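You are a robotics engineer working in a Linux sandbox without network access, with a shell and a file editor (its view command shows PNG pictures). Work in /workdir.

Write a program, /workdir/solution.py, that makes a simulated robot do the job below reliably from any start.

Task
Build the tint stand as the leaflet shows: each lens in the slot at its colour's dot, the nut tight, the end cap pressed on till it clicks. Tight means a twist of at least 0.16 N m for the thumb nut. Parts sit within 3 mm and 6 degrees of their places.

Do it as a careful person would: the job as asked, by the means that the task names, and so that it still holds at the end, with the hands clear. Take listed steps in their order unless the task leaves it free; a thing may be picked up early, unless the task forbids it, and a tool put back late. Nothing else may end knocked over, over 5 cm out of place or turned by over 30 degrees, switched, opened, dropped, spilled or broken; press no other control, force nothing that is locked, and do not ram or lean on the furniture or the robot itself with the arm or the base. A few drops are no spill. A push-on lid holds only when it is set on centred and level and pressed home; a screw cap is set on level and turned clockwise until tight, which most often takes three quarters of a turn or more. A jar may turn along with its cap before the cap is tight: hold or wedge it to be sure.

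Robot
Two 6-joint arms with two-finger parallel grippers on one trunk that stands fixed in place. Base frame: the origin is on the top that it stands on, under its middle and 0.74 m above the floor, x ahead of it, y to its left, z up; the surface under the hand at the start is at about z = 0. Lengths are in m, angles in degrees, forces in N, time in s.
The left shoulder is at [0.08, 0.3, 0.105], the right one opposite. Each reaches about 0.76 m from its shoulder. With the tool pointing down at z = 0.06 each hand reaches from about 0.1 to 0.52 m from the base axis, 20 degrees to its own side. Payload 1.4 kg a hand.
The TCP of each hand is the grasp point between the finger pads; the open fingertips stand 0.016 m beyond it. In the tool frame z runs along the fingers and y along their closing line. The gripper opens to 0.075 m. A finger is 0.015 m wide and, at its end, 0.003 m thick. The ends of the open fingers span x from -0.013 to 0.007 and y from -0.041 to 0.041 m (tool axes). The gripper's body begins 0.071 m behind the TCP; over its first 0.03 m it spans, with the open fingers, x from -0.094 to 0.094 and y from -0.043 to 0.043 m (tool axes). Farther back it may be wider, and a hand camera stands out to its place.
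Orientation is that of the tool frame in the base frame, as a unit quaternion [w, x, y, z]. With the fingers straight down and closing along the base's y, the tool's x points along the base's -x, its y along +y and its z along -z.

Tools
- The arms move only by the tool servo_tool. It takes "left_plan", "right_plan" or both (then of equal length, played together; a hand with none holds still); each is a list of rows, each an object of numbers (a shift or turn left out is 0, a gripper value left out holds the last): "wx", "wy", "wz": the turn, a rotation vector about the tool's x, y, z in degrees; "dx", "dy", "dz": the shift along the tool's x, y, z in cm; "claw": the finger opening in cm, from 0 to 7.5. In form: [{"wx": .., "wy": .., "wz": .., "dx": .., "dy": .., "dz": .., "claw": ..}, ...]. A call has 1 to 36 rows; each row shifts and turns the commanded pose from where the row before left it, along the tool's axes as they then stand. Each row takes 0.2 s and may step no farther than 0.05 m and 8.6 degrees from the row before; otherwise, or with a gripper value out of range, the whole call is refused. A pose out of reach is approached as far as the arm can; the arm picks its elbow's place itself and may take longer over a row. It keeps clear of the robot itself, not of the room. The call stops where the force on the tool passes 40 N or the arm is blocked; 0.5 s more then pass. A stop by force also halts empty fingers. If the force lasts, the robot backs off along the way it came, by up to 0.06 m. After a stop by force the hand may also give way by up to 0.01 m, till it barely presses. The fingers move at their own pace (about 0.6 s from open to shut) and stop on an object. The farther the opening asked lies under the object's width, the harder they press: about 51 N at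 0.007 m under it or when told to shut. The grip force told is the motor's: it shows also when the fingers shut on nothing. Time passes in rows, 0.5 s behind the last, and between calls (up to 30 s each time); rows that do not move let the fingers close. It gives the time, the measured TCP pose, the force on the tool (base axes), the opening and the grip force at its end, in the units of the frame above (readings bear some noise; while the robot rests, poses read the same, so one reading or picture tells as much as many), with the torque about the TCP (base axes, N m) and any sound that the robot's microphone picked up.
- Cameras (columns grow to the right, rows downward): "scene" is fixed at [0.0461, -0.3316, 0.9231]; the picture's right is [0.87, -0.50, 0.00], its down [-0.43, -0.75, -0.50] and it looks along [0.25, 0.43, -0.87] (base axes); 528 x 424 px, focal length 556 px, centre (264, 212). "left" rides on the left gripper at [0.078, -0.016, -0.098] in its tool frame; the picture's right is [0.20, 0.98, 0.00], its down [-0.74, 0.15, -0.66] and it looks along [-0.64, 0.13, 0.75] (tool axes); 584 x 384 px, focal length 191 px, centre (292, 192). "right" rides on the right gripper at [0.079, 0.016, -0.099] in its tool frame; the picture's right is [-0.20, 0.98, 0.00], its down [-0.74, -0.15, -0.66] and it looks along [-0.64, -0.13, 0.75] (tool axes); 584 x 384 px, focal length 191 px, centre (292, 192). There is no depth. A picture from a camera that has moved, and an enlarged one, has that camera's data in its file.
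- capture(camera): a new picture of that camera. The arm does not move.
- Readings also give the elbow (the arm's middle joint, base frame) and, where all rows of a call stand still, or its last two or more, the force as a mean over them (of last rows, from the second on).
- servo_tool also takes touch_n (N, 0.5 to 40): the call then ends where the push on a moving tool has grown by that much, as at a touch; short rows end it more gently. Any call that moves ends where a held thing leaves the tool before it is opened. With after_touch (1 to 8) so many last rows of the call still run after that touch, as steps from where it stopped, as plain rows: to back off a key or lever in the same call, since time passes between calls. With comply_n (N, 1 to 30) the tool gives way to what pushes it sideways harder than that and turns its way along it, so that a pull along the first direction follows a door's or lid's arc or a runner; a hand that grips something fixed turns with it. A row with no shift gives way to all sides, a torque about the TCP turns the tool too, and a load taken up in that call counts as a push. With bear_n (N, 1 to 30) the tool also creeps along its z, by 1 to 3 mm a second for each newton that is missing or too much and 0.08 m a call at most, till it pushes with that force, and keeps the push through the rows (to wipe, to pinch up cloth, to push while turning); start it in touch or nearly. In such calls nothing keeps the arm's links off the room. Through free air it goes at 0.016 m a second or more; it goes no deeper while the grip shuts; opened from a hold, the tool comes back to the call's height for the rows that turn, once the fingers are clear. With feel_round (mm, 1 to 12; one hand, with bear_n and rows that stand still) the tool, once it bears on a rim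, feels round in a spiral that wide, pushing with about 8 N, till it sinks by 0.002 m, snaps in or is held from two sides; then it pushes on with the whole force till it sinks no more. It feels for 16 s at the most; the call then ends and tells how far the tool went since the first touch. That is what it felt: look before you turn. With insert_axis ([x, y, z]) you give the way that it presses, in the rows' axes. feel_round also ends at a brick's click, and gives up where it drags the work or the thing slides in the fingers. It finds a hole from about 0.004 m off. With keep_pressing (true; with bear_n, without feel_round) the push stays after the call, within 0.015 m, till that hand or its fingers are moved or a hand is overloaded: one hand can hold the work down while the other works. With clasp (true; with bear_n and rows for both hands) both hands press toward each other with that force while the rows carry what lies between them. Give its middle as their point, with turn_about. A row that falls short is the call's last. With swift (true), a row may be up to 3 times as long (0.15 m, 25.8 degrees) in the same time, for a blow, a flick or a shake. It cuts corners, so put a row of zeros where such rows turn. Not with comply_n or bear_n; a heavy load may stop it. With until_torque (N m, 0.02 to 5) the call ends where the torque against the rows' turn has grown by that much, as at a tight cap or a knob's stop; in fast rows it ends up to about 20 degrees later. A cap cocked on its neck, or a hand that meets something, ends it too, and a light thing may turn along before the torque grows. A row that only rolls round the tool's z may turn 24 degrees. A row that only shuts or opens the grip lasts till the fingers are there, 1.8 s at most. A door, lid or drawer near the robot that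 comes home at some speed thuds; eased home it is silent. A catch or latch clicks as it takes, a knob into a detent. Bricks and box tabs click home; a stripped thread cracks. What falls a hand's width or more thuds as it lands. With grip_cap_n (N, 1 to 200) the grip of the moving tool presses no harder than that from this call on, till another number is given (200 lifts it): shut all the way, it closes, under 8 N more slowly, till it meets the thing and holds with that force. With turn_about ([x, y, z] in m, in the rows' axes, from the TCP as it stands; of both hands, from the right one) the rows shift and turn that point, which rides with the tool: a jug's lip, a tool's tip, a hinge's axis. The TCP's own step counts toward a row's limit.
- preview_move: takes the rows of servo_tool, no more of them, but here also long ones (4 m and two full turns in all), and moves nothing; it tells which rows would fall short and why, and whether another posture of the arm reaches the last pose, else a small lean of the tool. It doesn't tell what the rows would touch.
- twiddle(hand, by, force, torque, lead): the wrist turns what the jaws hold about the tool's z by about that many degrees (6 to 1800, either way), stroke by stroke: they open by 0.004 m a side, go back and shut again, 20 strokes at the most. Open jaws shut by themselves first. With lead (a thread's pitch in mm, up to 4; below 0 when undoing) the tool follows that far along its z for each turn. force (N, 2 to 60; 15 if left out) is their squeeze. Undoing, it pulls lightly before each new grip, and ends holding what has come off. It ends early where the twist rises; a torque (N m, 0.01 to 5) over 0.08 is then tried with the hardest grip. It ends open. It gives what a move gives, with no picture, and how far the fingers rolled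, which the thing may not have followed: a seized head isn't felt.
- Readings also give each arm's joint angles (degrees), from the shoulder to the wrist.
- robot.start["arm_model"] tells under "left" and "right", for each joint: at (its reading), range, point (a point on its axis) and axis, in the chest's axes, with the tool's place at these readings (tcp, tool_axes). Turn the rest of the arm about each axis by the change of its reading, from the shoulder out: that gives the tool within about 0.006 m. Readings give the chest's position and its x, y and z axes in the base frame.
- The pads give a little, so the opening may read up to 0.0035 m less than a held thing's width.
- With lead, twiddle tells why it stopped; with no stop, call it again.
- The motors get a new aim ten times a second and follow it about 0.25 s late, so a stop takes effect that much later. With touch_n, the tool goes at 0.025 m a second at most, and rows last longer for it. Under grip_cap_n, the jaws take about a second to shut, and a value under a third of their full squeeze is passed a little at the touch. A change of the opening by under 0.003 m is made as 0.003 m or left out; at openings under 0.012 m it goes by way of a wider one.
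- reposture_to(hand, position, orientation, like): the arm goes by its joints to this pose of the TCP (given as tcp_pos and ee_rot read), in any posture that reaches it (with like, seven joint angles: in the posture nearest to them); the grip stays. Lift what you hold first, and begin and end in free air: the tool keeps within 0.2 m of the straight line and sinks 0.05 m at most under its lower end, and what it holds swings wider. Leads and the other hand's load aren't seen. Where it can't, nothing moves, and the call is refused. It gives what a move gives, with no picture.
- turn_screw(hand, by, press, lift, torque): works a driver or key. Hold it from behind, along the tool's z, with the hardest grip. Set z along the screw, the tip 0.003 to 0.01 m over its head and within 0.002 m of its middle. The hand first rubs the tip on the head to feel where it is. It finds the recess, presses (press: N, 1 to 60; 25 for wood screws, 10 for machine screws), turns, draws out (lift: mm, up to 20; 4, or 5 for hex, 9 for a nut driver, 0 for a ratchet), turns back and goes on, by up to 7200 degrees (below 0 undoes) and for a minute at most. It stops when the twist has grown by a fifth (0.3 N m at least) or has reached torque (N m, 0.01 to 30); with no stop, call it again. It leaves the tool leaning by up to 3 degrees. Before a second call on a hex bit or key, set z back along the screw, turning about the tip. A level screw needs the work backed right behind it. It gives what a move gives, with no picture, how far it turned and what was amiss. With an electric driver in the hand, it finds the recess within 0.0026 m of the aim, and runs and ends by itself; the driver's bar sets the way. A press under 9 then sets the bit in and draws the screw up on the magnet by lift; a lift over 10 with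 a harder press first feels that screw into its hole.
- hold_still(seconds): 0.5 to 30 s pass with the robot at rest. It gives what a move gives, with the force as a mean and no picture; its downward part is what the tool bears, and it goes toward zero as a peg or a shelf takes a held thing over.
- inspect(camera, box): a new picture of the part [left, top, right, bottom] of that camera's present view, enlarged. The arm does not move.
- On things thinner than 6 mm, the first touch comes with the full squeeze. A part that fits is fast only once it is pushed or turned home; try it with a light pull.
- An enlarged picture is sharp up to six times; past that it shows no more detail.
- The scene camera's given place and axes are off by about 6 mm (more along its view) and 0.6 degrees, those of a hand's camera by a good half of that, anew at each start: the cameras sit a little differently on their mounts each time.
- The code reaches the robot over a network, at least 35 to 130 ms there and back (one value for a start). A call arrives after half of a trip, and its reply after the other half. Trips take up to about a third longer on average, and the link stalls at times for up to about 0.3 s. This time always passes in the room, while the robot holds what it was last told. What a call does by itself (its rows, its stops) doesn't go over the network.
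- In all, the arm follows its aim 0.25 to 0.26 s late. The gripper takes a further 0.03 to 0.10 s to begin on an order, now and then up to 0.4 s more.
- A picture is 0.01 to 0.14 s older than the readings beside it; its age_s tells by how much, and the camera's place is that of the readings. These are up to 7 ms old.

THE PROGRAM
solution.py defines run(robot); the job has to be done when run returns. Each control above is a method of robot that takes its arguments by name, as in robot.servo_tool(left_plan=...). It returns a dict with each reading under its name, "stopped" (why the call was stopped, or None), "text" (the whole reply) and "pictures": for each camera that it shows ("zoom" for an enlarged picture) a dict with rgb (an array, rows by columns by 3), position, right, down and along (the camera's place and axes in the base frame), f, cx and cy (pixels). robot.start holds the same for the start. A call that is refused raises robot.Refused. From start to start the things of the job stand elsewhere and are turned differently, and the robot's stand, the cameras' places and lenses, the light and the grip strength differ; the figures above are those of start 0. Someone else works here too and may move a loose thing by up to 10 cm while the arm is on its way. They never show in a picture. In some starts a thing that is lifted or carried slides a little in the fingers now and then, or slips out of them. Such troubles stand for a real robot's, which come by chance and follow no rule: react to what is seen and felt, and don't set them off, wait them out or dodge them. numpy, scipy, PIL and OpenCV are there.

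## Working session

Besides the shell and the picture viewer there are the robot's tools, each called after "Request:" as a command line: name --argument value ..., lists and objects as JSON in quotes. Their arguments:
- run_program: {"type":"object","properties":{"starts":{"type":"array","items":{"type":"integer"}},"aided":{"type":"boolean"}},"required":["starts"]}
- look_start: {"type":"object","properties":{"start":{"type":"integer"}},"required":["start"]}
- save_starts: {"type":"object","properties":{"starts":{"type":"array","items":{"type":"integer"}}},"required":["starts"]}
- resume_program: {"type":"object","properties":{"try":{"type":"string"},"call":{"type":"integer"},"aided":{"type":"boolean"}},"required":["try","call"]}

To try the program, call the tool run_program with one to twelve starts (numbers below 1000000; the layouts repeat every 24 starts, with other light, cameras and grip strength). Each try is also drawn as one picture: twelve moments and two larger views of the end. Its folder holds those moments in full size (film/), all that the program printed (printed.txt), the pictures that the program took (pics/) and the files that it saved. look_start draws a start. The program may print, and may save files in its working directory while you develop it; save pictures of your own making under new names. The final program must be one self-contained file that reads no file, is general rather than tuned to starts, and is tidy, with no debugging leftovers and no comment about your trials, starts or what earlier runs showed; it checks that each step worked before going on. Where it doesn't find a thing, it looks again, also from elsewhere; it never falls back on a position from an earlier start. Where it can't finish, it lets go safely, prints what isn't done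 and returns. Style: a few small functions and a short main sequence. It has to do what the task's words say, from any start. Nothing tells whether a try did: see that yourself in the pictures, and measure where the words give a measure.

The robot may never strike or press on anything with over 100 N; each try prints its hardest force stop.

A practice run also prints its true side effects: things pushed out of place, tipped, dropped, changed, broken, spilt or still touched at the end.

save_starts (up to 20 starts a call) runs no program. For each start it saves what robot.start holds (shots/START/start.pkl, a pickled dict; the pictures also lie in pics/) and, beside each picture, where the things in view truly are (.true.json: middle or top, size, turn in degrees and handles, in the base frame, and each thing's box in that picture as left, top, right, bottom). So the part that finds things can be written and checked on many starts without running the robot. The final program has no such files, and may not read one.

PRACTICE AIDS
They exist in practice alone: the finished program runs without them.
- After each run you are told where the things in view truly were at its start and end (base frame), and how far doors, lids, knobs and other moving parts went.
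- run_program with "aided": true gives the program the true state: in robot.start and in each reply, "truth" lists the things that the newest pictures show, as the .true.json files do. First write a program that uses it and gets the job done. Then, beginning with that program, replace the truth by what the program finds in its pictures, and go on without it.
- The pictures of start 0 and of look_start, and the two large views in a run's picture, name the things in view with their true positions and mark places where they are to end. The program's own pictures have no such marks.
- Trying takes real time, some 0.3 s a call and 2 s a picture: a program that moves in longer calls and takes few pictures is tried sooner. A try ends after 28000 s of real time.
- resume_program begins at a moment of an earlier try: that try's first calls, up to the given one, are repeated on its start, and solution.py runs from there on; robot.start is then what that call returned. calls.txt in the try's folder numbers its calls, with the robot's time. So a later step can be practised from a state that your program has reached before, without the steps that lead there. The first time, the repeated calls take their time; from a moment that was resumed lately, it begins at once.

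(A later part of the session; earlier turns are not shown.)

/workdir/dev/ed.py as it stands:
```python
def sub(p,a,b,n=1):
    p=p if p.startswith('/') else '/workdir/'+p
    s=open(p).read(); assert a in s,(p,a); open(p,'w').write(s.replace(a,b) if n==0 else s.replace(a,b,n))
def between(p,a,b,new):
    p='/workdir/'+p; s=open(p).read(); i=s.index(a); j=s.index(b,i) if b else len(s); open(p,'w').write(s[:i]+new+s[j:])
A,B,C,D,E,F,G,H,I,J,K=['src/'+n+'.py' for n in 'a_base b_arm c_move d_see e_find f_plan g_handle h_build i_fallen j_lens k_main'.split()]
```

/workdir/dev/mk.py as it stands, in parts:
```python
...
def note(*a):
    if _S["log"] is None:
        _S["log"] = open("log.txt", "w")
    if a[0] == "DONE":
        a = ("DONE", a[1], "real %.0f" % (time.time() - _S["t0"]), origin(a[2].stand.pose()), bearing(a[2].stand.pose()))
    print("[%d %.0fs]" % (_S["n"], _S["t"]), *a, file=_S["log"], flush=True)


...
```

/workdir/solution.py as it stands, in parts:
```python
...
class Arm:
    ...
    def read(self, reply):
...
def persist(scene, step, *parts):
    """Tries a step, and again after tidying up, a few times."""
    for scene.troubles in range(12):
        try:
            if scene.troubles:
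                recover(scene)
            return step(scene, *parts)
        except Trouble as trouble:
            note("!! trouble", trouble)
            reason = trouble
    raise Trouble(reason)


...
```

Request:
run_program --starts '[72,74,45,76,77,65,73,75,78,40,42,38]' --aided true

```text
start 72: the program ran to its end; ended at 243 s after 127 calls; force stops 0; side effects: none; picture: runs/062_start72/film.png
truly, at the start (base frame, m): spindle base middle [0.302, 0.169, 0.1], turned 143.0 degrees; foot collar middle [0.24, 0.038, 0.007], turned -78.0 degrees; sample lens middle [0.488, -0.188, 0.031], turned -88.0 degrees; sample lens middle [0.423, 0.321, 0.031], turned -65.0 degrees; sample lens middle [0.439, -0.131, 0.031], turned -88.0 degrees; sample lens middle [0.442, 0.394, 0.031], turned -65.0 degrees; sample lens middle [0.485, -0.072, 0.031], turned -88.0 degrees; sample lens middle [0.374, 0.427, 0.031], turned -65.0 degrees; sample lens middle [0.44, -0.189, 0.031], turned -88.0 degrees; sample lens middle [0.418, 0.447, 0.031], turned -65.0 degrees; large tier middle [0.157, 0.471, 0.015], turned 115.0 degrees; sample lens middle [0.437, -0.073, 0.031], turned -88.0 degrees; sample lens middle [0.398, 0.374, 0.031], turned -65.0 degrees; sample lens middle [0.466, 0.341, 0.031], turned -65.0 degrees; sample lens middle [0.487, -0.13, 0.031], turned -88.0 degrees; small tier middle [0.119, 0.084, 0.015], turned 65.0 degrees
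truly, at the end (base frame, m): spindle base middle [0.302, 0.169, 0.1], turned 143.0 degrees; foot collar middle [0.24, 0.038, 0.007], turned -78.0 degrees; sample lens middle [0.488, -0.188, 0.031], turned -88.0 degrees; sample lens middle [0.423, 0.321, 0.031], turned -65.0 degrees; sample lens middle [0.439, -0.131, 0.031], turned -88.0 degrees; sample lens middle [0.442, 0.394, 0.031], turned -65.0 degrees; sample lens middle [0.485, -0.072, 0.031], turned -88.0 degrees; sample lens middle [0.374, 0.427, 0.031], turned -65.0 degrees; sample lens middle [0.44, -0.189, 0.031], turned -88.0 degrees; sample lens middle [0.418, 0.447, 0.031], turned -65.0 degrees; large tier middle [0.157, 0.471, 0.015], turned 115.0 degrees; sample lens middle [0.437, -0.073, 0.031], turned -88.0 degrees; sample lens middle [0.398, 0.374, 0.031], turned -65.0 degrees; sample lens middle [0.466, 0.341, 0.031], turned -65.0 degrees; sample lens middle [0.487, -0.13, 0.031], turned -88.0 degrees; small tier middle [0.119, 0.084, 0.015], turned 65.0 degrees
NAMES True troubles 0 calls 127

start 74: the program ran to its end; ended at 250 s after 133 calls; force stops 0; side effects: none; picture: runs/062_start74/film.png
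truly, at the start (base frame, m): spindle base middle [0.177, 0.187, 0.1], turned 80.0 degrees; foot collar middle [0.232, 0.07, 0.007], turned -55.0 degrees; sample lens middle [0.498, -0.137, 0.031], turned -92.0 degrees; sample lens middle [0.4, 0.396, 0.031], turned -94.0 degrees; sample lens middle [0.452, -0.077, 0.031], turned -92.0 degrees; sample lens middle [0.452, 0.45, 0.031], turned -94.0 degrees; sample lens middle [0.503, -0.021, 0.031], turned -92.0 degrees; sample lens middle [0.408, 0.511, 0.031], turned -94.0 degrees; sample lens middle [0.45, -0.135, 0.031], turned -92.0 degrees; sample lens middle [0.456, 0.508, 0.031], turned -94.0 degrees; large tier middle [0.283, 0.43, 0.015], turned 94.0 degrees; sample lens middle [0.455, -0.019, 0.031], turned -92.0 degrees; sample lens middle [0.404, 0.453, 0.031], turned -94.0 degrees; sample lens middle [0.448, 0.392, 0.031], turned -94.0 degrees; sample lens middle [0.5, -0.079, 0.031], turned -92.0 degrees; small tier middle [0.43, 0.147, 0.015], turned -129.0 degrees
truly, at the end (base frame, m): spindle base middle [0.177, 0.187, 0.1], turned 80.0 degrees; foot collar middle [0.232, 0.07, 0.007], turned -55.0 degrees; sample lens middle [0.498, -0.137, 0.031], turned -92.0 degrees; sample lens middle [0.4, 0.396, 0.031], turned -94.0 degrees; sample lens middle [0.452, -0.077, 0.031], turned -92.0 degrees; sample lens middle [0.452, 0.45, 0.031], turned -94.0 degrees; sample lens middle [0.503, -0.021, 0.031], turned -92.0 degrees; sample lens middle [0.408, 0.511, 0.031], turned -94.0 degrees; sample lens middle [0.45, -0.135, 0.031], turned -92.0 degrees; sample lens middle [0.456, 0.508, 0.031], turned -94.0 degrees; large tier middle [0.283, 0.43, 0.015], turned 94.0 degrees; sample lens middle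 [0.455, -0.019, 0.031], turned -92.0 degrees; sample lens middle [0.404, 0.453, 0.031], turned -94.0 degrees; sample lens middle [0.448, 0.392, 0.031], turned -94.0 degrees; sample lens middle [0.5, -0.079, 0.031], turned -92.0 degrees; small tier middle [0.43, 0.147, 0.015], turned -129.0 degrees
NAMES True troubles 0 calls 133

start 45: the program ran to its end; ended at 267 s after 148 calls; force stops 0; side effects: none; picture: runs/062_start45/film.png
truly, at the start (base frame, m): spindle base middle [0.347, -0.026, 0.1], turned 171.0 degrees; foot collar middle [0.581, -0.223, 0.007], turned -58.0 degrees; sample lens middle [0.482, -0.28, 0.031], turned -91.0 degrees; sample lens middle [0.405, 0.314, 0.031], turned -92.0 degrees; sample lens middle [0.434, -0.222, 0.031], turned -91.0 degrees; sample lens middle [0.455, 0.371, 0.031], turned -92.0 degrees; sample lens middle [0.483, -0.164, 0.031], turned -91.0 degrees; sample lens middle [0.409, 0.43, 0.031], turned -92.0 degrees; sample lens middle [0.434, -0.28, 0.031], turned -91.0 degrees; sample lens middle [0.457, 0.429, 0.031], turned -92.0 degrees; large tier middle [0.307, 0.16, 0.015], turned 10.0 degrees; sample lens middle [0.435, -0.164, 0.031], turned -91.0 degrees; sample lens middle [0.407, 0.372, 0.031], turned -92.0 degrees; sample lens middle [0.453, 0.313, 0.031], turned -92.0 degrees; sample lens middle [0.482, -0.222, 0.031], turned -91.0 degrees; small tier middle [0.204, -0.047, 0.015], turned -89.0 degrees
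truly, at the end (base frame, m): spindle base middle [0.347, -0.026, 0.1], turned 171.0 degrees; foot collar middle [0.581, -0.223, 0.007], turned -58.0 degrees; sample lens middle [0.482, -0.28, 0.031], turned -91.0 degrees; sample lens middle [0.405, 0.314, 0.031], turned -92.0 degrees; sample lens middle [0.434, -0.222, 0.031], turned -91.0 degrees; sample lens middle [0.455, 0.371, 0.031], turned -92.0 degrees; sample lens middle [0.483, -0.164, 0.031], turned -91.0 degrees; sample lens middle [0.409, 0.43, 0.031], turned -92.0 degrees; sample lens middle [0.434, -0.28, 0.031], turned -91.0 degrees; sample lens middle [0.457, 0.429, 0.031], turned -92.0 degrees; large tier middle [0.307, 0.16, 0.015], turned 10.0 degrees; sample lens middle [0.435, -0.164, 0.031], turned -91.0 degrees; sample lens middle [0.407, 0.372, 0.031], turned -92.0 degrees; sample lens middle [0.453, 0.313, 0.031], turned -92.0 degrees; sample lens middle [0.482, -0.222, 0.031], turned -91.0 degrees; small tier middle [0.204, -0.047, 0.015], turned -89.0 degrees
NAMES True troubles 0 calls 148

start 76: the program ran to its end; ended at 168 s after 108 calls; force stops 0; side effects: none; picture: runs/062_start76/film.png
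truly, at the start (base frame, m): spindle base middle [0.253, -0.028, 0.1], turned -26.0 degrees; foot collar middle [0.208, -0.376, 0.007], turned 92.0 degrees; sample lens middle [0.48, -0.341, 0.031], turned -93.0 degrees; sample lens middle [0.413, 0.153, 0.031], turned -101.0 degrees; sample lens middle [0.435, -0.281, 0.031], turned -93.0 degrees; sample lens middle [0.471, 0.2, 0.031], turned -101.0 degrees; sample lens middle [0.485, -0.225, 0.031], turned -93.0 degrees; sample lens middle [0.436, 0.266, 0.031], turned -101.0 degrees; sample lens middle [0.432, -0.339, 0.031], turned -93.0 degrees; sample lens middle [0.483, 0.257, 0.031], turned -101.0 degrees; large tier middle [0.234, 0.218, 0.015], turned -138.0 degrees; sample lens middle [0.437, -0.223, 0.031], turned -93.0 degrees; sample lens middle [0.424, 0.209, 0.031], turned -101.0 degrees; sample lens middle [0.46, 0.143, 0.031], turned -101.0 degrees; sample lens middle [0.483, -0.283, 0.031], turned -93.0 degrees; small tier middle [0.198, -0.206, 0.015], turned -34.0 degrees
truly, at the end (base frame, m): spindle base middle [0.253, -0.028, 0.1], turned -26.0 degrees; foot collar middle [0.208, -0.376, 0.007], turned 92.0 degrees; sample lens middle [0.48, -0.341, 0.031], turned -93.0 degrees; sample lens middle [0.413, 0.153, 0.031], turned -101.0 degrees; sample lens middle [0.435, -0.281, 0.031], turned -93.0 degrees; sample lens middle [0.471, 0.2, 0.031], turned -101.0 degrees; sample lens middle [0.485, -0.225, 0.031], turned -93.0 degrees; sample lens middle [0.436, 0.266, 0.031], turned -101.0 degrees; sample lens middle [0.432, -0.339, 0.031], turned -93.0 degrees; sample lens middle [0.483, 0.257, 0.031], turned -101.0 degrees; large tier middle [0.234, 0.218, 0.015], turned -138.0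 degrees; sample lens middle [0.437, -0.223, 0.031], turned -93.0 degrees; sample lens middle [0.424, 0.209, 0.031], turned -101.0 degrees; sample lens middle [0.46, 0.143, 0.031], turned -101.0 degrees; sample lens middle [0.483, -0.283, 0.031], turned -93.0 degrees; small tier middle [0.198, -0.206, 0.015], turned -34.0 degrees
NAMES True troubles 0 calls 108

start 77: the program ran to its end; ended at 166 s after 108 calls; force stops 0; side effects: none; picture: runs/062_start77/film.png
truly, at the start (base frame, m): spindle base middle [0.285, -0.073, 0.1], turned 59.0 degrees; foot collar middle [0.477, -0.02, 0.007], turned 127.0 degrees; sample lens middle [0.517, -0.425, 0.031], turned -58.0 degrees; sample lens middle [0.443, 0.093, 0.031], turned -89.0 degrees; sample lens middle [0.446, -0.402, 0.031], turned -58.0 degrees; sample lens middle [0.489, 0.152, 0.031], turned -89.0 degrees; sample lens middle [0.456, -0.327, 0.031], turned -58.0 degrees; sample lens middle [0.44, 0.209, 0.031], turned -89.0 degrees; sample lens middle [0.477, -0.451, 0.031], turned -58.0 degrees; sample lens middle [0.488, 0.21, 0.031], turned -89.0 degrees; large tier middle [0.28, 0.214, 0.015], turned -112.0 degrees; sample lens middle [0.415, -0.353, 0.031], turned -58.0 degrees; sample lens middle [0.441, 0.151, 0.031], turned -89.0 degrees; sample lens middle [0.491, 0.094, 0.031], turned -89.0 degrees; sample lens middle [0.487, -0.376, 0.031], turned -58.0 degrees; small tier middle [0.192, -0.251, 0.015], turned 53.0 degrees
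truly, at the end (base frame, m): spindle base middle [0.285, -0.073, 0.1], turned 59.0 degrees; foot collar middle [0.477, -0.02, 0.007], turned 127.0 degrees; sample lens middle [0.517, -0.425, 0.031], turned -58.0 degrees; sample lens middle [0.443, 0.093, 0.031], turned -89.0 degrees; sample lens middle [0.446, -0.402, 0.031], turned -58.0 degrees; sample lens middle [0.489, 0.152, 0.031], turned -89.0 degrees; sample lens middle [0.456, -0.327, 0.031], turned -58.0 degrees; sample lens middle [0.44, 0.209, 0.031], turned -89.0 degrees; sample lens middle [0.477, -0.451, 0.031], turned -58.0 degrees; sample lens middle [0.488, 0.21, 0.031], turned -89.0 degrees; large tier middle [0.28, 0.214, 0.015], turned -112.0 degrees; sample lens middle [0.415, -0.353, 0.031], turned -58.0 degrees; sample lens middle [0.441, 0.151, 0.031], turned -89.0 degrees; sample lens middle [0.491, 0.094, 0.031], turned -89.0 degrees; sample lens middle [0.487, -0.376, 0.031], turned -58.0 degrees; small tier middle [0.192, -0.251, 0.015], turned 53.0 degrees
NAMES True troubles 0 calls 108

start 65: the program ran to its end; ended at 197 s after 120 calls; force stops 0; side effects: none; picture: runs/062_start65/film.png
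truly, at the start (base frame, m): spindle base middle [0.481, -0.21, 0.1], turned -59.0 degrees; foot collar middle [0.402, -0.12, 0.007], turned 91.0 degrees; sample lens middle [0.698, -0.383, 0.031], turned -49.0 degrees; sample lens middle [0.216, 0.016, 0.031], turned -55.0 degrees; sample lens middle [0.624, -0.37, 0.031], turned -49.0 degrees; sample lens middle [0.221, 0.091, 0.031], turned -55.0 degrees; sample lens middle [0.622, -0.295, 0.031], turned -49.0 degrees; sample lens middle [0.149, 0.11, 0.031], turned -55.0 degrees; sample lens middle [0.662, -0.414, 0.031], turned -49.0 degrees; sample lens middle [0.188, 0.138, 0.031], turned -55.0 degrees; large tier middle [0.137, -0.119, 0.015], turned 105.0 degrees; sample lens middle [0.586, -0.326, 0.031], turned -49.0 degrees; sample lens middle [0.182, 0.063, 0.031], turned -55.0 degrees; sample lens middle [0.255, 0.044, 0.031], turned -55.0 degrees; sample lens middle [0.66, -0.339, 0.031], turned -49.0 degrees; small tier middle [0.35, -0.425, 0.015], turned -164.0 degrees
truly, at the end (base frame, m): spindle base middle [0.481, -0.21, 0.1], turned -59.0 degrees; foot collar middle [0.402, -0.12, 0.007], turned 91.0 degrees; sample lens middle [0.698, -0.383, 0.031], turned -49.0 degrees; sample lens middle [0.216, 0.016, 0.031], turned -55.0 degrees; sample lens middle [0.624, -0.37, 0.031], turned -49.0 degrees; sample lens middle [0.221, 0.091, 0.031], turned -55.0 degrees; sample lens middle [0.622, -0.295, 0.031], turned -49.0 degrees; sample lens middle [0.149, 0.11, 0.031], turned -55.0 degrees; sample lens middle [0.662, -0.414, 0.031], turned -49.0 degrees; sample lens middle [0.188, 0.138, 0.031], turned -55.0 degrees; large tier middle [0.137, -0.119, 0.015], turned 105.0 degrees; sample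 lens middle [0.586, -0.326, 0.031], turned -49.0 degrees; sample lens middle [0.182, 0.063, 0.031], turned -55.0 degrees; sample lens middle [0.255, 0.044, 0.031], turned -55.0 degrees; sample lens middle [0.66, -0.339, 0.031], turned -49.0 degrees; small tier middle [0.35, -0.425, 0.015], turned -164.0 degrees
NAMES True troubles 0 calls 120

start 73: the program ran to its end; ended at 183 s after 104 calls; force stops 0; side effects: none; picture: runs/062_start73/film.png
truly, at the start (base frame, m): spindle base middle [0.35, -0.125, 0.1], turned 56.0 degrees; foot collar middle [0.366, 0.015, 0.007], turned -4.0 degrees; sample lens middle [0.468, -0.404, 0.031], turned -113.0 degrees; sample lens middle [0.44, 0.039, 0.031], turned -86.0 degrees; sample lens middle [0.446, -0.332, 0.031], turned -113.0 degrees; sample lens middle [0.484, 0.1, 0.031], turned -86.0 degrees; sample lens middle [0.512, -0.297, 0.031], turned -113.0 degrees; sample lens middle [0.432, 0.154, 0.031], turned -86.0 degrees; sample lens middle [0.423, -0.386, 0.031], turned -113.0 degrees; sample lens middle [0.48, 0.158, 0.031], turned -86.0 degrees; large tier middle [0.249, 0.206, 0.015], turned -17.0 degrees; sample lens middle [0.468, -0.279, 0.031], turned -113.0 degrees; sample lens middle [0.436, 0.096, 0.031], turned -86.0 degrees; sample lens middle [0.488, 0.042, 0.031], turned -86.0 degrees; sample lens middle [0.49, -0.351, 0.031], turned -113.0 degrees; small tier middle [0.18, -0.348, 0.015], turned 78.0 degrees
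truly, at the end (base frame, m): spindle base middle [0.35, -0.125, 0.1], turned 56.0 degrees; foot collar middle [0.366, 0.015, 0.007], turned -4.0 degrees; sample lens middle [0.468, -0.404, 0.031], turned -113.0 degrees; sample lens middle [0.44, 0.039, 0.031], turned -86.0 degrees; sample lens middle [0.446, -0.332, 0.031], turned -113.0 degrees; sample lens middle [0.484, 0.1, 0.031], turned -86.0 degrees; sample lens middle [0.512, -0.297, 0.031], turned -113.0 degrees; sample lens middle [0.432, 0.154, 0.031], turned -86.0 degrees; sample lens middle [0.423, -0.386, 0.031], turned -113.0 degrees; sample lens middle [0.48, 0.158, 0.031], turned -86.0 degrees; large tier middle [0.249, 0.206, 0.015], turned -17.0 degrees; sample lens middle [0.468, -0.279, 0.031], turned -113.0 degrees; sample lens middle [0.436, 0.096, 0.031], turned -86.0 degrees; sample lens middle [0.488, 0.042, 0.031], turned -86.0 degrees; sample lens middle [0.49, -0.351, 0.031], turned -113.0 degrees; small tier middle [0.18, -0.348, 0.015], turned 78.0 degrees
NAMES True troubles 0 calls 104

start 75: the program ran to its end; ended at 166 s after 88 calls; force stops 0; side effects: none; picture: runs/062_start75/film.png
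truly, at the start (base frame, m): spindle base middle [0.295, -0.071, 0.1], turned -3.0 degrees; foot collar middle [0.319, -0.29, 0.007], turned -61.0 degrees; sample lens middle [0.548, -0.361, 0.031], turned -77.0 degrees; sample lens middle [0.413, 0.236, 0.031], turned -91.0 degrees; sample lens middle [0.488, -0.316, 0.031], turned -77.0 degrees; sample lens middle [0.463, 0.293, 0.031], turned -91.0 degrees; sample lens middle [0.521, -0.248, 0.031], turned -77.0 degrees; sample lens middle [0.416, 0.352, 0.031], turned -91.0 degrees; sample lens middle [0.501, -0.372, 0.031], turned -77.0 degrees; sample lens middle [0.464, 0.351, 0.031], turned -91.0 degrees; large tier middle [0.259, 0.164, 0.015], turned -15.0 degrees; sample lens middle [0.474, -0.259, 0.031], turned -77.0 degrees; sample lens middle [0.415, 0.294, 0.031], turned -91.0 degrees; sample lens middle [0.461, 0.235, 0.031], turned -91.0 degrees; sample lens middle [0.534, -0.304, 0.031], turned -77.0 degrees; small tier middle [0.184, -0.31, 0.015], turned 13.0 degrees
truly, at the end (base frame, m): spindle base middle [0.295, -0.071, 0.1], turned -3.0 degrees; foot collar middle [0.319, -0.29, 0.007], turned -61.0 degrees; sample lens middle [0.548, -0.361, 0.031], turned -77.0 degrees; sample lens middle [0.413, 0.236, 0.031], turned -91.0 degrees; sample lens middle [0.488, -0.316, 0.031], turned -77.0 degrees; sample lens middle [0.463, 0.293, 0.031], turned -91.0 degrees; sample lens middle [0.521, -0.248, 0.031], turned -77.0 degrees; sample lens middle [0.416, 0.352, 0.031], turned -91.0 degrees; sample lens middle [0.501, -0.372, 0.031], turned -77.0 degrees; sample lens middle [0.464, 0.351, 0.031], turned -91.0 degrees; large tier middle [0.259, 0.164, 0.015], turned -15.0 degrees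; sample lens middle [0.474, -0.259, 0.031], turned -77.0 degrees; sample lens middle [0.415, 0.294, 0.031], turned -91.0 degrees; sample lens middle [0.461, 0.235, 0.031], turned -91.0 degrees; sample lens middle [0.534, -0.304, 0.031], turned -77.0 degrees; small tier middle [0.184, -0.31, 0.015], turned 13.0 degrees
NAMES True troubles 0 calls 88

start 78: the program ran to its end; ended at 187 s after 121 calls; force stops 0; side effects: none; picture: runs/062_start78/film.png
truly, at the start (base frame, m): spindle base middle [0.203, -0.056, 0.1], turned -89.0 degrees; sample lens middle [0.391, -0.305, 0.031], turned -72.0 degrees; sample lens middle [0.379, 0.175, 0.031], turned -89.0 degrees; sample lens middle [0.328, -0.265, 0.031], turned -72.0 degrees; sample lens middle [0.426, 0.233, 0.031], turned -89.0 degrees; sample lens middle [0.356, -0.195, 0.031], turned -72.0 degrees; sample lens middle [0.378, 0.291, 0.031], turned -89.0 degrees; sample lens middle [0.345, -0.32, 0.031], turned -72.0 degrees; sample lens middle [0.426, 0.291, 0.031], turned -89.0 degrees; large tier middle [0.226, 0.14, 0.015], turned 67.0 degrees; sample lens middle [0.31, -0.21, 0.031], turned -72.0 degrees; sample lens middle [0.378, 0.233, 0.031], turned -89.0 degrees; sample lens middle [0.427, 0.175, 0.031], turned -89.0 degrees; sample lens middle [0.373, -0.25, 0.031], turned -72.0 degrees; small tier middle [0.179, -0.222, 0.015], turned 14.0 degrees; tier spacer middle [0.186, -0.485, 0.014], turned -128.0 degrees
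truly, at the end (base frame, m): spindle base middle [0.203, -0.056, 0.1], turned -89.0 degrees; foot collar middle [0.129, -0.403, 0.007], turned 25.0 degrees; sample lens middle [0.391, -0.305, 0.031], turned -72.0 degrees; sample lens middle [0.379, 0.175, 0.031], turned -89.0 degrees; sample lens middle [0.328, -0.265, 0.031], turned -72.0 degrees; sample lens middle [0.426, 0.233, 0.031], turned -89.0 degrees; sample lens middle [0.356, -0.195, 0.031], turned -72.0 degrees; sample lens middle [0.378, 0.291, 0.031], turned -89.0 degrees; sample lens middle [0.426, 0.291, 0.031], turned -89.0 degrees; large tier middle [0.226, 0.14, 0.015], turned 67.0 degrees; sample lens middle [0.31, -0.21, 0.031], turned -72.0 degrees; sample lens middle [0.378, 0.233, 0.031], turned -89.0 degrees; sample lens middle [0.427, 0.175, 0.031], turned -89.0 degrees; sample lens middle [0.373, -0.25, 0.031], turned -72.0 degrees; small tier middle [0.179, -0.222, 0.015], turned 14.0 degrees; tier spacer middle [0.186, -0.485, 0.014], turned -128.0 degrees
NAMES True troubles 0 calls 121

start 40: the program ran to its end; ended at 175 s after 111 calls; force stops 0; side effects: none; picture: runs/062_start40/film.png
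truly, at the start (base frame, m): spindle base middle [0.329, 0.0, 0.1], turned -100.0 degrees; foot collar middle [0.365, 0.135, 0.007], turned 107.0 degrees; sample lens middle [0.445, -0.277, 0.031], turned -94.0 degrees; sample lens middle [0.434, 0.279, 0.031], turned -125.0 degrees; sample lens middle [0.401, -0.216, 0.031], turned -94.0 degrees; sample lens middle [0.506, 0.299, 0.031], turned -125.0 degrees; sample lens middle [0.452, -0.161, 0.031], turned -94.0 degrees; sample lens middle [0.5, 0.374, 0.031], turned -125.0 degrees; sample lens middle [0.397, -0.274, 0.031], turned -94.0 degrees; sample lens middle [0.539, 0.347, 0.031], turned -125.0 degrees; large tier middle [0.292, 0.278, 0.015], turned 18.0 degrees; sample lens middle [0.404, -0.159, 0.031], turned -94.0 degrees; sample lens middle [0.467, 0.326, 0.031], turned -125.0 degrees; sample lens middle [0.473, 0.251, 0.031], turned -125.0 degrees; sample lens middle [0.449, -0.219, 0.031], turned -94.0 degrees; small tier middle [0.214, -0.147, 0.015], turned -99.0 degrees
truly, at the end (base frame, m): spindle base middle [0.329, 0.0, 0.1], turned -100.0 degrees; foot collar middle [0.365, 0.135, 0.007], turned 107.0 degrees; sample lens middle [0.445, -0.277, 0.031], turned -94.0 degrees; sample lens middle [0.434, 0.279, 0.031], turned -125.0 degrees; sample lens middle [0.401, -0.216, 0.031], turned -94.0 degrees; sample lens middle [0.506, 0.299, 0.031], turned -125.0 degrees; sample lens middle [0.452, -0.161, 0.031], turned -94.0 degrees; sample lens middle [0.5, 0.374, 0.031], turned -125.0 degrees; sample lens middle [0.397, -0.274, 0.031], turned -94.0 degrees; sample lens middle [0.539, 0.347, 0.031], turned -125.0 degrees; large tier middle [0.292, 0.278, 0.015], turned 18.0 degrees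; sample lens middle [0.404, -0.159, 0.031], turned -94.0 degrees; sample lens middle [0.467, 0.326, 0.031], turned -125.0 degrees; sample lens middle [0.473, 0.251, 0.031], turned -125.0 degrees; sample lens middle [0.449, -0.219, 0.031], turned -94.0 degrees; small tier middle [0.214, -0.147, 0.015], turned -99.0 degrees
NAMES True troubles 0 calls 111

start 42: the program ran to its end; ended at 256 s after 147 calls; force stops 0; side effects: none; picture: runs/062_start42/film.png
truly, at the start (base frame, m): spindle base middle [0.379, -0.046, 0.1], turned -71.0 degrees; foot collar middle [0.252, -0.202, 0.007], turned -156.0 degrees; sample lens middle [0.51, -0.346, 0.031], turned -101.0 degrees; sample lens middle [0.42, 0.208, 0.031], turned -91.0 degrees; sample lens middle [0.474, -0.281, 0.031], turned -101.0 degrees; sample lens middle [0.469, 0.265, 0.031], turned -91.0 degrees; sample lens middle [0.532, -0.232, 0.031], turned -101.0 degrees; sample lens middle [0.423, 0.324, 0.031], turned -91.0 degrees; sample lens middle [0.463, -0.338, 0.031], turned -101.0 degrees; sample lens middle [0.471, 0.323, 0.031], turned -91.0 degrees; large tier middle [0.292, 0.156, 0.015], turned -166.0 degrees; sample lens middle [0.485, -0.224, 0.031], turned -101.0 degrees; sample lens middle [0.421, 0.266, 0.031], turned -91.0 degrees; sample lens middle [0.468, 0.207, 0.031], turned -91.0 degrees; sample lens middle [0.521, -0.289, 0.031], turned -101.0 degrees; small tier middle [0.347, -0.2, 0.015], turned -96.0 degrees
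truly, at the end (base frame, m): spindle base middle [0.379, -0.046, 0.1], turned -71.0 degrees; foot collar middle [0.252, -0.202, 0.007], turned -156.0 degrees; sample lens middle [0.51, -0.346, 0.031], turned -101.0 degrees; sample lens middle [0.42, 0.208, 0.031], turned -91.0 degrees; sample lens middle [0.474, -0.281, 0.031], turned -101.0 degrees; sample lens middle [0.469, 0.265, 0.031], turned -91.0 degrees; sample lens middle [0.532, -0.232, 0.031], turned -101.0 degrees; sample lens middle [0.423, 0.324, 0.031], turned -91.0 degrees; sample lens middle [0.463, -0.338, 0.031], turned -101.0 degrees; sample lens middle [0.471, 0.323, 0.031], turned -91.0 degrees; large tier middle [0.292, 0.156, 0.015], turned -166.0 degrees; sample lens middle [0.485, -0.224, 0.031], turned -101.0 degrees; sample lens middle [0.421, 0.266, 0.031], turned -91.0 degrees; sample lens middle [0.468, 0.207, 0.031], turned -91.0 degrees; sample lens middle [0.521, -0.289, 0.031], turned -101.0 degrees; small tier middle [0.347, -0.2, 0.015], turned -96.0 degrees
NAMES True troubles 0 calls 147

start 38: the program ran to its end; ended at 168 s after 97 calls; force stops 0; side effects: none; picture: runs/062_start38/film.png
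truly, at the start (base frame, m): spindle base middle [0.285, -0.038, 0.1], turned -72.0 degrees; foot collar middle [0.334, -0.275, 0.007], turned 127.0 degrees; sample lens middle [0.48, -0.347, 0.031], turned -96.0 degrees; sample lens middle [0.508, 0.177, 0.031], turned -105.0 degrees; sample lens middle [0.438, -0.285, 0.031], turned -96.0 degrees; sample lens middle [0.569, 0.221, 0.031], turned -105.0 degrees; sample lens middle [0.492, -0.232, 0.031], turned -96.0 degrees; sample lens middle [0.537, 0.289, 0.031], turned -105.0 degrees; sample lens middle [0.433, -0.342, 0.031], turned -96.0 degrees; sample lens middle [0.583, 0.277, 0.031], turned -105.0 degrees; large tier middle [0.238, 0.184, 0.015], turned 1.0 degrees; sample lens middle [0.444, -0.227, 0.031], turned -96.0 degrees; sample lens middle [0.522, 0.233, 0.031], turned -105.0 degrees; sample lens middle [0.554, 0.165, 0.031], turned -105.0 degrees; sample lens middle [0.486, -0.29, 0.031], turned -96.0 degrees; small tier middle [0.379, -0.45, 0.015], turned 171.0 degrees
truly, at the end (base frame, m): spindle base middle [0.285, -0.038, 0.1], turned -72.0 degrees; foot collar middle [0.334, -0.275, 0.007], turned 127.0 degrees; sample lens middle [0.48, -0.347, 0.031], turned -96.0 degrees; sample lens middle [0.508, 0.177, 0.031], turned -105.0 degrees; sample lens middle [0.438, -0.285, 0.031], turned -96.0 degrees; sample lens middle [0.569, 0.221, 0.031], turned -105.0 degrees; sample lens middle [0.492, -0.232, 0.031], turned -96.0 degrees; sample lens middle [0.537, 0.289, 0.031], turned -105.0 degrees; sample lens middle [0.433, -0.342, 0.031], turned -96.0 degrees; sample lens middle [0.583, 0.277, 0.031], turned -105.0 degrees; large tier middle [0.238, 0.184, 0.015], turned 1.0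 degrees; sample lens middle [0.444, -0.227, 0.031], turned -96.0 degrees; sample lens middle [0.522, 0.233, 0.031], turned -105.0 degrees; sample lens middle [0.554, 0.165, 0.031], turned -105.0 degrees; sample lens middle [0.486, -0.29, 0.031], turned -96.0 degrees; small tier middle [0.379, -0.45, 0.015], turned 171.0 degrees
NAMES True troubles 0 calls 97
```

```bash
cd /workdir; for d in runs/062_*; do echo -n "${d#runs/062_} "; grep names $d/log.txt | sed 's/.*\] \[\([0-9. ]*\)\] \[/\1 | /' | cut -c1-140; done; for d in runs/061_*; do echo "== $d: $(grep -c '\] stroke' $d/log.txt) strokes"; grep '\] stroke' $d/log.txt | tail -1 | sed 's/np.float64//g' | cut -c1-260; grep '\] H ' $d/log.txt | tail -1; done; python3 dev/mk.py final; wc solution.py; awk 'length>140' solution.py | wc -l; awk 'length>150{print FILENAME": "FNR": "length}' solution.py; grep -n "note\|#" solution.py | grep -v "# ----"; cat dev/build.py
```

```text
start38 0.99 1.   1.   0.98 0.99 1.   1.   1.   0.99 1.   1.   0.99 | 0. 0. 0. 0. 0. 0. 0. 0. 0. 0. 0. 0.]
start40 1.   0.99 0.98 0.99 1.   1.   1.   1.   0.97 1.   0.99 0.98 | 0. 0. 0. 0. 0. 0. 0. 0. 0. 0. 0. 0.]
start42 1.   1.   0.99 1.   1.   0.99 0.99 1.   0.99 0.98 1.   1.   | 0. 0. 0. 0. 0. 0. 0. 0. 0. 0. 0. 0.]
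start45 1.   0.99 0.97 0.98 1.   1.   1.   0.99 0.98 0.99 0.98 0.99 | 0. 0. 0. 0. 0. 0. 0. 0. 0. 0. 0. 0.]
start65 1.   1.   0.99 1.   1.   0.99 1.   1.   0.99 0.99 1.   1.   | 0. 0. 0. 0. 0. 0. 0. 0. 0. 0. 0. 0.]
start72 0.99 0.99 0.99 0.97 1.   1.   1.   1.   0.98 1.   1.   0.99 | 0. 0. 0. 0. 0. 0. 0. 0. 0. 0. 0. 0.]
start73 1.   1.   0.98 1.   1.   0.99 1.   0.99 1.   0.99 1.   1.   | 0. 0. 0. 0. 0. 0. 0. 0. 0. 0. 0. 0.]
start74 0.99 0.99 1.   0.96 1.   0.99 1.   1.   0.98 0.99 1.   0.99 | 0. 0. 0. 0. 0. 0. 0. 0. 0. 0. 0. 0.]
start75 1.   1.   0.98 0.99 0.99 0.99 1.   1.   0.99 0.99 1.   1.   | 0. 0. 0. 0. 0. 0. 0. 0. 0. 0. 0. 0.]
start76 1.   0.99 0.98 0.99 0.98 0.98 0.99 0.99 0.98 0.95 1.   1.   | 0. 0. 0. 0. 0. 0. 0. 0. 0. 0. 0. 0.]
start77 1.   1.   0.99 1.   0.99 0.99 1.   0.99 0.99 0.99 1.   1.   | 0. 0. 0. 0. 0. 0. 0. 0. 0. 0. 0. 0.]
start78 1.   1.   0.98 1.   1.   0.99 1.   1.   1.   1.   0.99 1.   | 0. 0. 0. 0. 0. 0. 0. 0. 0. 0. 0. 0.]
== runs/061_start65: 24 strokes
[1027 1968s] stroke True 20.015713422284133 0.0278 [0.04, 0.0, 0.44] [4.1, 0.9, 1.0] [0, 0.23, 0.26, 0.24, 0.3, 0.3, 0.36, 0.44]
[1029 1969s] H 0.1700171156794351
== runs/061_start68: 24 strokes
[1071 2012s] stroke True 18.318002509682252 0.0278 [0.01, 0.07, 0.39] [2.4, 1.1, 5.1] [0, 0.18, 0.17, 0.3, 0.26, 0.37, 0.39]
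[1073 2013s] H 0.16981157309596573
== runs/061_start70: 24 strokes
[989 1880s] stroke True 26.15015038299247 0.0259 [-0.18, 0.13, 0.41] [2.9, 2.2, 4.3] [0, 0.15, 0.2, 0.26, 0.3, 0.24, 0.16, 0.28, 0.39, 0.41]
[991 1880s] H 0.17015344269480884
== runs/061_start72: 22 strokes
[897 1597s] stroke True 26.453363355621928 0.0262 [0.2, 0.13, 0.68] [4.1, -1.1, 4.8] [0, 0.09, 0.11, 0.07, 0.08, 0.1, 0.06, 0.08, 0.56, 0.68]
[899 1598s] H 0.17111495192230974
== runs/061_start73: 24 strokes
[1100 2039s] stroke True 20.299190979738984 0.0269 [-0.32, 0.27, 0.49] [3.6, 2.4, 5.1] [0, 0.23, 0.23, 0.23, 0.32, 0.3, 0.35, 0.49]
[1102 2041s] H 0.17059230275942766
== runs/061_start74: 24 strokes
[1072 2002s] stroke True 20.460789401188695 0.0277 [-0.12, 0.01, 0.4] [1.1, -3.8, 4.7] [0, 0.19, 0.18, 0.23, 0.28, 0.3, 0.35, 0.4]
[1074 2003s] H 0.16994528836205786
== runs/061_start75: 24 strokes
[894 1751s] stroke True 14.969753286018644 0.0273 [0.07, -0.1, 0.39] [2.0, 1.1, 3.6] [0, 0.25, 0.28, 0.3, 0.36, 0.39]
[896 1752s] H 0.16979594795617603
== runs/061_start76: 22 strokes
[920 1680s] stroke True 5.964289419799518 0.0277 [0.07, 0.07, 0.63] [3.0, 2.7, 3.0] [0, 0.65, 0.63]
[922 1681s] H 0.17024770391966682
== runs/061_start77: 24 strokes
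[1018 1873s] stroke True 34.999957376900426 0.0259 [-0.05, -0.12, 0.5] [2.4, 1.9, 5.4] [0, 0.21, 0.17, 0.19, 0.26, 0.19, 0.21, 0.27, 0.27, 0.39, 0.34, 0.44, 0.5]
[1020 1874s] H 0.169653027022199
== runs/061_start78: 24 strokes
[953 1749s] stroke True 23.910171572083012 0.0278 [0.02, 0.0, 0.5] [2.5, 1.8, 3.1] [0, 0.18, 0.28, 0.3, 0.33, 0.38, 0.33, 0.47, 0.5]
[955 1750s] H 0.17018642959860847
  2099  12494 101325 solution.py
4
266:WALL, BRINK = block(0.2, 0.3, -1.2, 1.2, 0, 1.2), block(-0.7, -0.53, -1.2, 1.2, 0, 0.1)  # in the leaflet's frame
837:LENS_TINTS = {**TINTS, "brown": (-0.8, -1.1, -1.3), "grey": (-1, -1, -0.95)}  # a lens lets some of the ground through
838:WHITE = np.array([0.38, 0.36, 0.31])  # against the table
1402:FIRM_TWIST, LEAST_TWIST = 0.34, 0.28  # as read, which is with up to 0.12 N m of the wrist's friction
import glob,re,sys
def source(dev=True):
    s=''.join(open(f).read() for f in sorted(glob.glob('/workdir/src/[a-z]_*.py')))
    if not dev: s=re.sub(r'(?m)^ *note\(.*\)\n','',s)
    return s
if __name__=='__main__':
    open('/workdir/dev/tint.py','w').write(source()+'\ndef note(*a): pass\n')
```

```bash
cd /workdir && sed -n 1,260p solution.py
```

```text
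"""Builds the tint stand as its leaflet shows.

The hand cameras find the parts by fitting their edges. One Kalman filter holds the poses of
all things together with the errors of both arms, so every picture also calibrates the arms.
"""
from contextlib import suppress
from itertools import compress, product

import cv2
import numpy as np
from numpy.linalg import inv, norm
from scipy.optimize import linear_sum_assignment
from scipy.spatial import ConvexHull
from scipy.spatial.transform import Rotation

MM, DEG = 0.001, np.pi / 180


class Trouble(Exception):
    """A step did not work out."""


# ---------------------------------------------------------------- poses (4 x 4, also stacked)

def shift(x=0.0, y=0.0, z=0.0):
    offset = np.stack(np.broadcast_arrays(x, y, z), -1)
    pose = np.tile(np.eye(4), offset.shape[:-1] + (1, 1))
    pose[..., :3, 3] = offset
    return pose


def turn(axis, degrees):
    i, j = {"x": (1, 2), "y": (2, 0), "z": (0, 1)}[axis]
    angle = np.radians(degrees)
    pose = np.tile(np.eye(4), angle.shape + (1, 1))
    pose[..., i, i] = pose[..., j, j] = np.cos(angle)
    pose[..., j, i], pose[..., i, j] = np.sin(angle), -np.sin(angle)
    return pose


def twist(v):
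    """The pose of a shift and a rotation vector."""
    v = np.array(v, float)
    pose = shift(v[..., 0], v[..., 1], v[..., 2])
    turns = Rotation.from_rotvec(v[..., 3:].reshape(-1, 3)).as_matrix()
    pose[..., :3, :3] = turns.reshape(v.shape[:-1] + (3, 3))
    return pose


def untwist(pose):
    turns = Rotation.from_matrix(pose[..., :3, :3].reshape(-1, 3, 3)).as_rotvec()
    return np.concatenate([origin(pose), turns.reshape(pose.shape[:-2] + (3,))], -1)


def origin(pose):
    return pose[..., :3, 3]


def rotate(pose, vectors):
    return vectors @ pose[..., :3, :3].swapaxes(-1, -2)


def apply(pose, points):
    return rotate(pose, points) + origin(pose)[..., None, :]


def bearing(pose):
    return np.arctan2(pose[..., 1, 0], pose[..., 0, 0]) / DEG


def unit(v):
    return v / (norm(v, axis=-1, keepdims=True) + 1e-12)


def spread(across, up, tilt, yaw):
    """Standard deviations of a pose, from millimetres and degrees."""
    return np.array([across * MM, across * MM, up * MM, tilt * DEG, tilt * DEG, yaw * DEG])


HERE, FLIP = np.eye(4), turn("y", 180)


# ---------------------------------------------------------------- shapes

def circle(radius, x=0.0, y=0.0):
    angle = np.arange(48) * 7.5 * DEG
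    return np.c_[x + radius * np.cos(angle), y + radius * np.sin(angle)]


def oblong(x0, x1, y0, y1):
    return np.array([(x0, y0), (x1, y0), (x1, y1), (x0, y1)])


def flatted(radius, flat):
    """A D section, its flat toward x."""
    angle = np.linspace(1, -1, 33) * (np.pi - np.arccos(flat / radius))
    return radius * np.c_[-np.cos(angle), np.sin(angle)]


def level(section, z):
    return np.c_[section, np.full(len(section), z)]


def trace(corners, closed=True):
    """Edge points along a polyline, as rows of place and direction."""
    corners = np.array(corners, float)
    corners = np.r_[corners, corners[:1]] if closed else corners
    steps = np.diff(corners, axis=0)
    ends = np.r_[0, np.cumsum(norm(steps, axis=1))]
    count = int(np.clip(ends[-1] / (2 * MM), 2, 56))
    along = (np.arange(count) + 0.5) * ends[-1] / count
    i = np.searchsorted(ends, along) - 1
    return np.c_[corners[i] + unit(steps[i]) * (along - ends[i])[:, None], unit(steps[i])]


def moved(pose, edges):
    return np.concatenate([apply(pose, edges[:, :3]), rotate(pose, edges[:, 3:])], -1)


class Solid:
    """The convex hull of some corners."""

    def __init__(self, corners):
        self.corners = np.array(corners)
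        self.planes = np.unique(ConvexHull(self.corners).equations.round(7), axis=0)
        self.middle = self.corners.mean(0, keepdims=True)
        self.radius = norm(self.corners - self.middle, axis=1).max()

    def heights(self, points):
        return points @ self.planes[:, :3].T + self.planes[:, 3]

    def gap(self, other, poses):
        """A lower bound of the distance to another solid at these poses in this one's frame."""
        theirs = self.heights(apply(poses, other.corners)).min(-2).max(-1)
        mine = other.heights(apply(inv(poses), self.corners)).min(-2).max(-1)
        return np.maximum(theirs, mine)

    def hides(self, points, eye, grown):
        start, end = self.heights(points) - grown, self.heights(eye) - grown
        cross = start / (start - end + 1e-12)
        enter = np.where(start > end, cross, 0).max(1)
        leave = np.where(start > end, 1, cross).min(1)
        return (np.maximum(enter, 0) < leave) & (end.max() > 0)


class Prism(Solid):
    """A section drawn out along the z of a pose."""

    def __init__(self, section, low, high, pose=HERE):
        self.section, self.ends, self.pose = section, (low, high), pose
        coarse = section[::3] if len(section) == 48 else section
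        super().__init__(apply(pose, np.r_[level(coarse, low), level(coarse, high)]))
        self.rims = [moved(pose, trace(level(section, z))) for z in self.ends]

    def outline(self, eye):
        """The parts of its rims that bound its outline as seen from the eye."""
        axis = self.pose[:3, 2]
        for rim, sign in zip(self.rims, (-1, 1)):
            view = eye - rim[:, :3]
            yield rim[(sign * view @ axis > 0) != ((view * np.cross(rim[:, 3:], axis)).sum(1) > 0)]

    def sides(self, eye):
        """The two edges that bound its outline as seen from the eye."""
        eye = apply(inv(self.pose), eye)[0, :2] @ [1, 1j]
        angle = np.angle((self.section @ [1, 1j] - eye) / -eye)
        return [moved(self.pose, trace([[*self.section[i], z] for z in self.ends], False))
                for i in (angle.argmin(), angle.argmax())]


def block(x0, x1, y0, y1, z0, z1):
    return Prism(oblong(x0, x1, y0, y1), z0, z1)


def rod(radius, low, high):
    return Prism(circle(radius), low, high)


def ring(radius, z, x=0.0):
    return trace(level(circle(radius, x), z))


class Shape:
    """Solids and the edges drawn on them; for parts also the grip's height, width and depth, and the way back from it."""

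    def __init__(self, solids, marks=(), grip=0.0, width=0.0, mass=0.0, depth=0.0, back=0.06):
        self.solids, self.marks, self.mass = solids, list(marks), mass
        self.grip, self.width, self.depth, self.back = grip, width, shift(z=depth), shift(z=-back)
        self.corners = np.vstack([solid.corners for solid in solids])
        self.radius = norm(self.corners[:, :2], axis=1).max()
        self.height = max(points[:, 2].max() for points in [self.corners, *marks])
        self.on_side = shift(-self.height / 2, 0, self.radius) @ turn("y", 90)

    def edges(self, eye, dark=False):
        """Its edges; of a dark thing only the outline shows."""
        prisms = [solid for solid in self.solids if isinstance(solid, Prism)]
        return np.vstack(self.marks + [e for p in prisms for e in [*(p.outline(eye) if dark else p.rims), *p.sides(eye)]])


PLATE, SLOT_DEPTH, SHOULDER, STUD_TOP, LENS_MIDDLE = 0.014, 0.010, 0.168, 0.199, 0.0295
DOTS = {"large tier": ["red", "orange", "yellow", "green", "teal", "blue", "purple", "pink"],
        "small tier": ["grey", "brown", "grey", "brown"]}
SLOT_RADIUS, DOT_BEYOND = {"large tier": 0.06005, "small tier": 0.03105}, 0.00955
CENTRE = shift(z=LENS_MIDDLE)
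RACK_PLACES = [shift(x, y, 0.006) for y in (-0.024, 0.024) for x in (-0.058, 0, 0.058)]


def spokes(kind):
    return turn("z", np.linspace(0, 360, len(DOTS[kind]), endpoint=False))


def tier_shape(kind, radius, mass):
    slot = SLOT_RADIUS[kind]
    marks = np.r_[ring(0.00535, PLATE, slot + DOT_BEYOND),
                  trace(level(oblong(slot - 0.0023, slot + 0.0023, -0.0093, 0.0093), PLATE))]
    hole = trace(level(flatted(0.0063, 0.00355), 0.0299))
    return Shape([rod(radius, 0, PLATE), rod(0.0138, PLATE, 0.0299)],
                 [hole, *moved(spokes(kind), marks)], 0.019, 0.0276, mass)


def stand_shape(flat=None):
    """The shaft counts as round until its flat has been found."""
    shaft = flatted(0.006, flat) if flat else circle(0.006)
    corners = [trace([[*shaft[i], PLATE], [*shaft[i], SHOULDER]], False) for i in (0, -1) if flat]
    return Shape([rod(0.060, 0, 0.0117), Prism(shaft, PLATE, SHOULDER), rod(0.0038, SHOULDER + 2 * MM, 0.1973)],
                 [ring(0.0583, PLATE), ring(0.003, STUD_TOP), *corners], 0.135, 0.0108, 1.3, 0.012)


def leaflet_shape():
    face = [(0, 0.211, 0.003), (0, -0.211, 0.003), (0.124, -0.211, 0.268), (0.124, 0.211, 0.268)]
    return Shape([Solid(face + [(x, y, z) for x, z in ((0.145, 0.31), (0.2, 0)) for y in (-0.211, 0.211)])],
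                 [trace([face[i - 1], face[i]], False)[::2] for i in range(4)])


LENS = [Prism(circle(0.021), -0.002, 0.002, CENTRE @ turn("x", 90)), block(-0.009, 0.009, -0.002, 0.002, 0, 0.0105)]
SHAPES = {
    "stand": stand_shape(),
    "keyed stand": stand_shape(0.0032),
    "large tier": tier_shape("large tier", 0.078, 0.2),
    "small tier": tier_shape("small tier", 0.048, 0.08),
    "collar": Shape([rod(0.020, 0.0005, 0.0135)], [ring(0.0066, 0.0137)], 0.005, 0.040),
    "spacer": Shape([rod(0.011, 0.0003, 0.0277)], [ring(0.0066, 0.0278)], 0.012, 0.022),
    "drum": Shape([rod(0.019, 0.0005, 0.0255)], [ring(0.0066, 0.0257)], 0.010, 0.038),
    "nut": Shape([rod(0.01406, 0.0042, 0.0153), rod(0.0075, 0, 0.0042)], [ring(0.0049, 0.0153)], 0.008, 0.0282),
    "cap": Shape([rod(0.0085, 0, 0.0127)], [ring(0.0055, 0.0157)], 0.0055, 0.017),
    "lens": Shape(LENS, [], 0.037, 0.004, back=0.035),
    "lens by its rim": Shape(LENS, [], -0.003, 0.042, back=0.035),
    "rack": Shape([block(-0.083, 0.083, -0.0385, 0.0385, 0, PLATE)]),
    "leaflet": leaflet_shape(),
}


# ---------------------------------------------------------------- the arms' build

SIDES = {"left": 1, "right": -1}
LOWEST, HIGHEST = np.array([-148, -88, 20, -88, -88, -118]), np.array([148, 118, 175, 88, 88, 118])
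WRIST_TO_TOOL, TIP = FLIP @ shift(0.044, 0, 0.1662), shift(0.002, 0, 0.0145)
MOUNTS = {1: twist([0.0788, -0.016, -0.0995, -0.5995, -0.4883, 1.3038]),
          -1: twist([0.0788, 0.016, -0.0995, -0.5152, -0.6327, 1.6902])}
FINGER_PROFILE = [(0.0145, -0.004, 0.003), (-0.0135, -0.027, 0.008), (-0.038, -0.052, 0.018), (-0.056, -0.094, 0.024)]
LINKS = [block(-0.04, 0.04, -0.05, 0.05, 0.05, 0.3), block(-0.04, 0.28, -0.045, 0.045, -0.02, 0.1),
```

```bash
cd /workdir && cat > /tmp/e4.py <<'EOF'
import sys; sys.path.insert(0, "dev")
from ed import *
sub(K, """            note("!! trouble", trouble)
            reason = trouble
""", """            note("!! trouble", trouble)
            print(f"Setback: {trouble}.")
            reason = trouble
""")
EOF
python3 /tmp/e4.py; python3 dev/mk.py final; cat > dev/lint.py <<'EOF'
import ast,collections,builtins
src=open('/workdir/solution.py').read(); t=ast.parse(src)
loads=collections.Counter([n.id for n in ast.walk(t) if isinstance(n,ast.Name) and isinstance(n.ctx,ast.Load)]+[n.attr for n in ast.walk(t) if isinstance(n,ast.Attribute) and isinstance(n.ctx,ast.Load)])
glob=set(dir(builtins))
for n in t.body:
    if isinstance(n,(ast.FunctionDef,ast.ClassDef)): glob.add(n.name)
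    elif isinstance(n,(ast.Import,ast.ImportFrom)): glob|={a.asname or a.name for a in n.names}
    else: glob|={m.id for m in ast.walk(n) if isinstance(m,ast.Name) and isinstance(m.ctx,ast.Store)}
print('unused globals',[g for g in glob-set(dir(builtins)) if not loads[g]])
print('unused attrs',{n.attr for n in ast.walk(t) if isinstance(n,ast.Attribute) and isinstance(n.ctx,ast.Store) and not loads[n.attr]})
for f in ast.walk(t):
    if isinstance(f,ast.FunctionDef):
        if not loads[f.name] and not f.name.startswith('__'): print('unused function',f.name)
        st={n.id for n in ast.walk(f) if isinstance(n,ast.Name) and isinstance(n.ctx,ast.Store)}|{a.arg for a in ast.walk(f) if isinstance(a,ast.arg)}|{h.name for h in ast.walk(f) if isinstance(h,(ast.ExceptHandler,ast.FunctionDef)) and h is not f and h.name}
        ld={n.id for n in ast.walk(f) if isinstance(n,ast.Name) and isinstance(n.ctx,ast.Load)}
        if st-ld-{'_','self'}: print(f.name,'unused',st-ld-{'_','self'})
        if f in t.body and ld-st-glob: print(f.name,'undefined',ld-st-glob)
        if f.end_lineno-f.lineno>26: print(f.name,'long',f.end_lineno-f.lineno)
for i,l in enumerate(src.split('\n'),1):
    if len(l)>140: print(i,len(l),l)
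EOF
python3 dev/lint.py
```

```text
unused globals ['run']
unused attrs set()
unused function run
928 142     face, brow = [apply(CENTRE @ turn("x", 90), level(spots, 0)) for spots in (grid((-0.012, 0), (0.013, 0.016), 0.004), circle(0.022)[5:20])]
1317 147     poses, scores = [grasps(thing.shape, AZIMUTHS, lean + scene.random.normal(0, min(scene.troubles, 3) * (len(leans) > 1))) for lean in leans], []
1672 150 OUTLINE = moved(turn("x", 90), trace(level(np.r_[np.roll(circle(0.021), -40, 0)[:41], oblong(-0.009, 0.009, -LENS_MIDDLE, -0.019)[[3, 0, 1, 2]]], 0)))
1928 142     scores = np.array([rate_picks(scene, lens, turn("x", sway)) - abs(sway) / 4 for sway in SWAYS]) + np.maximum(rate_leans(scene, lens), -30)
```

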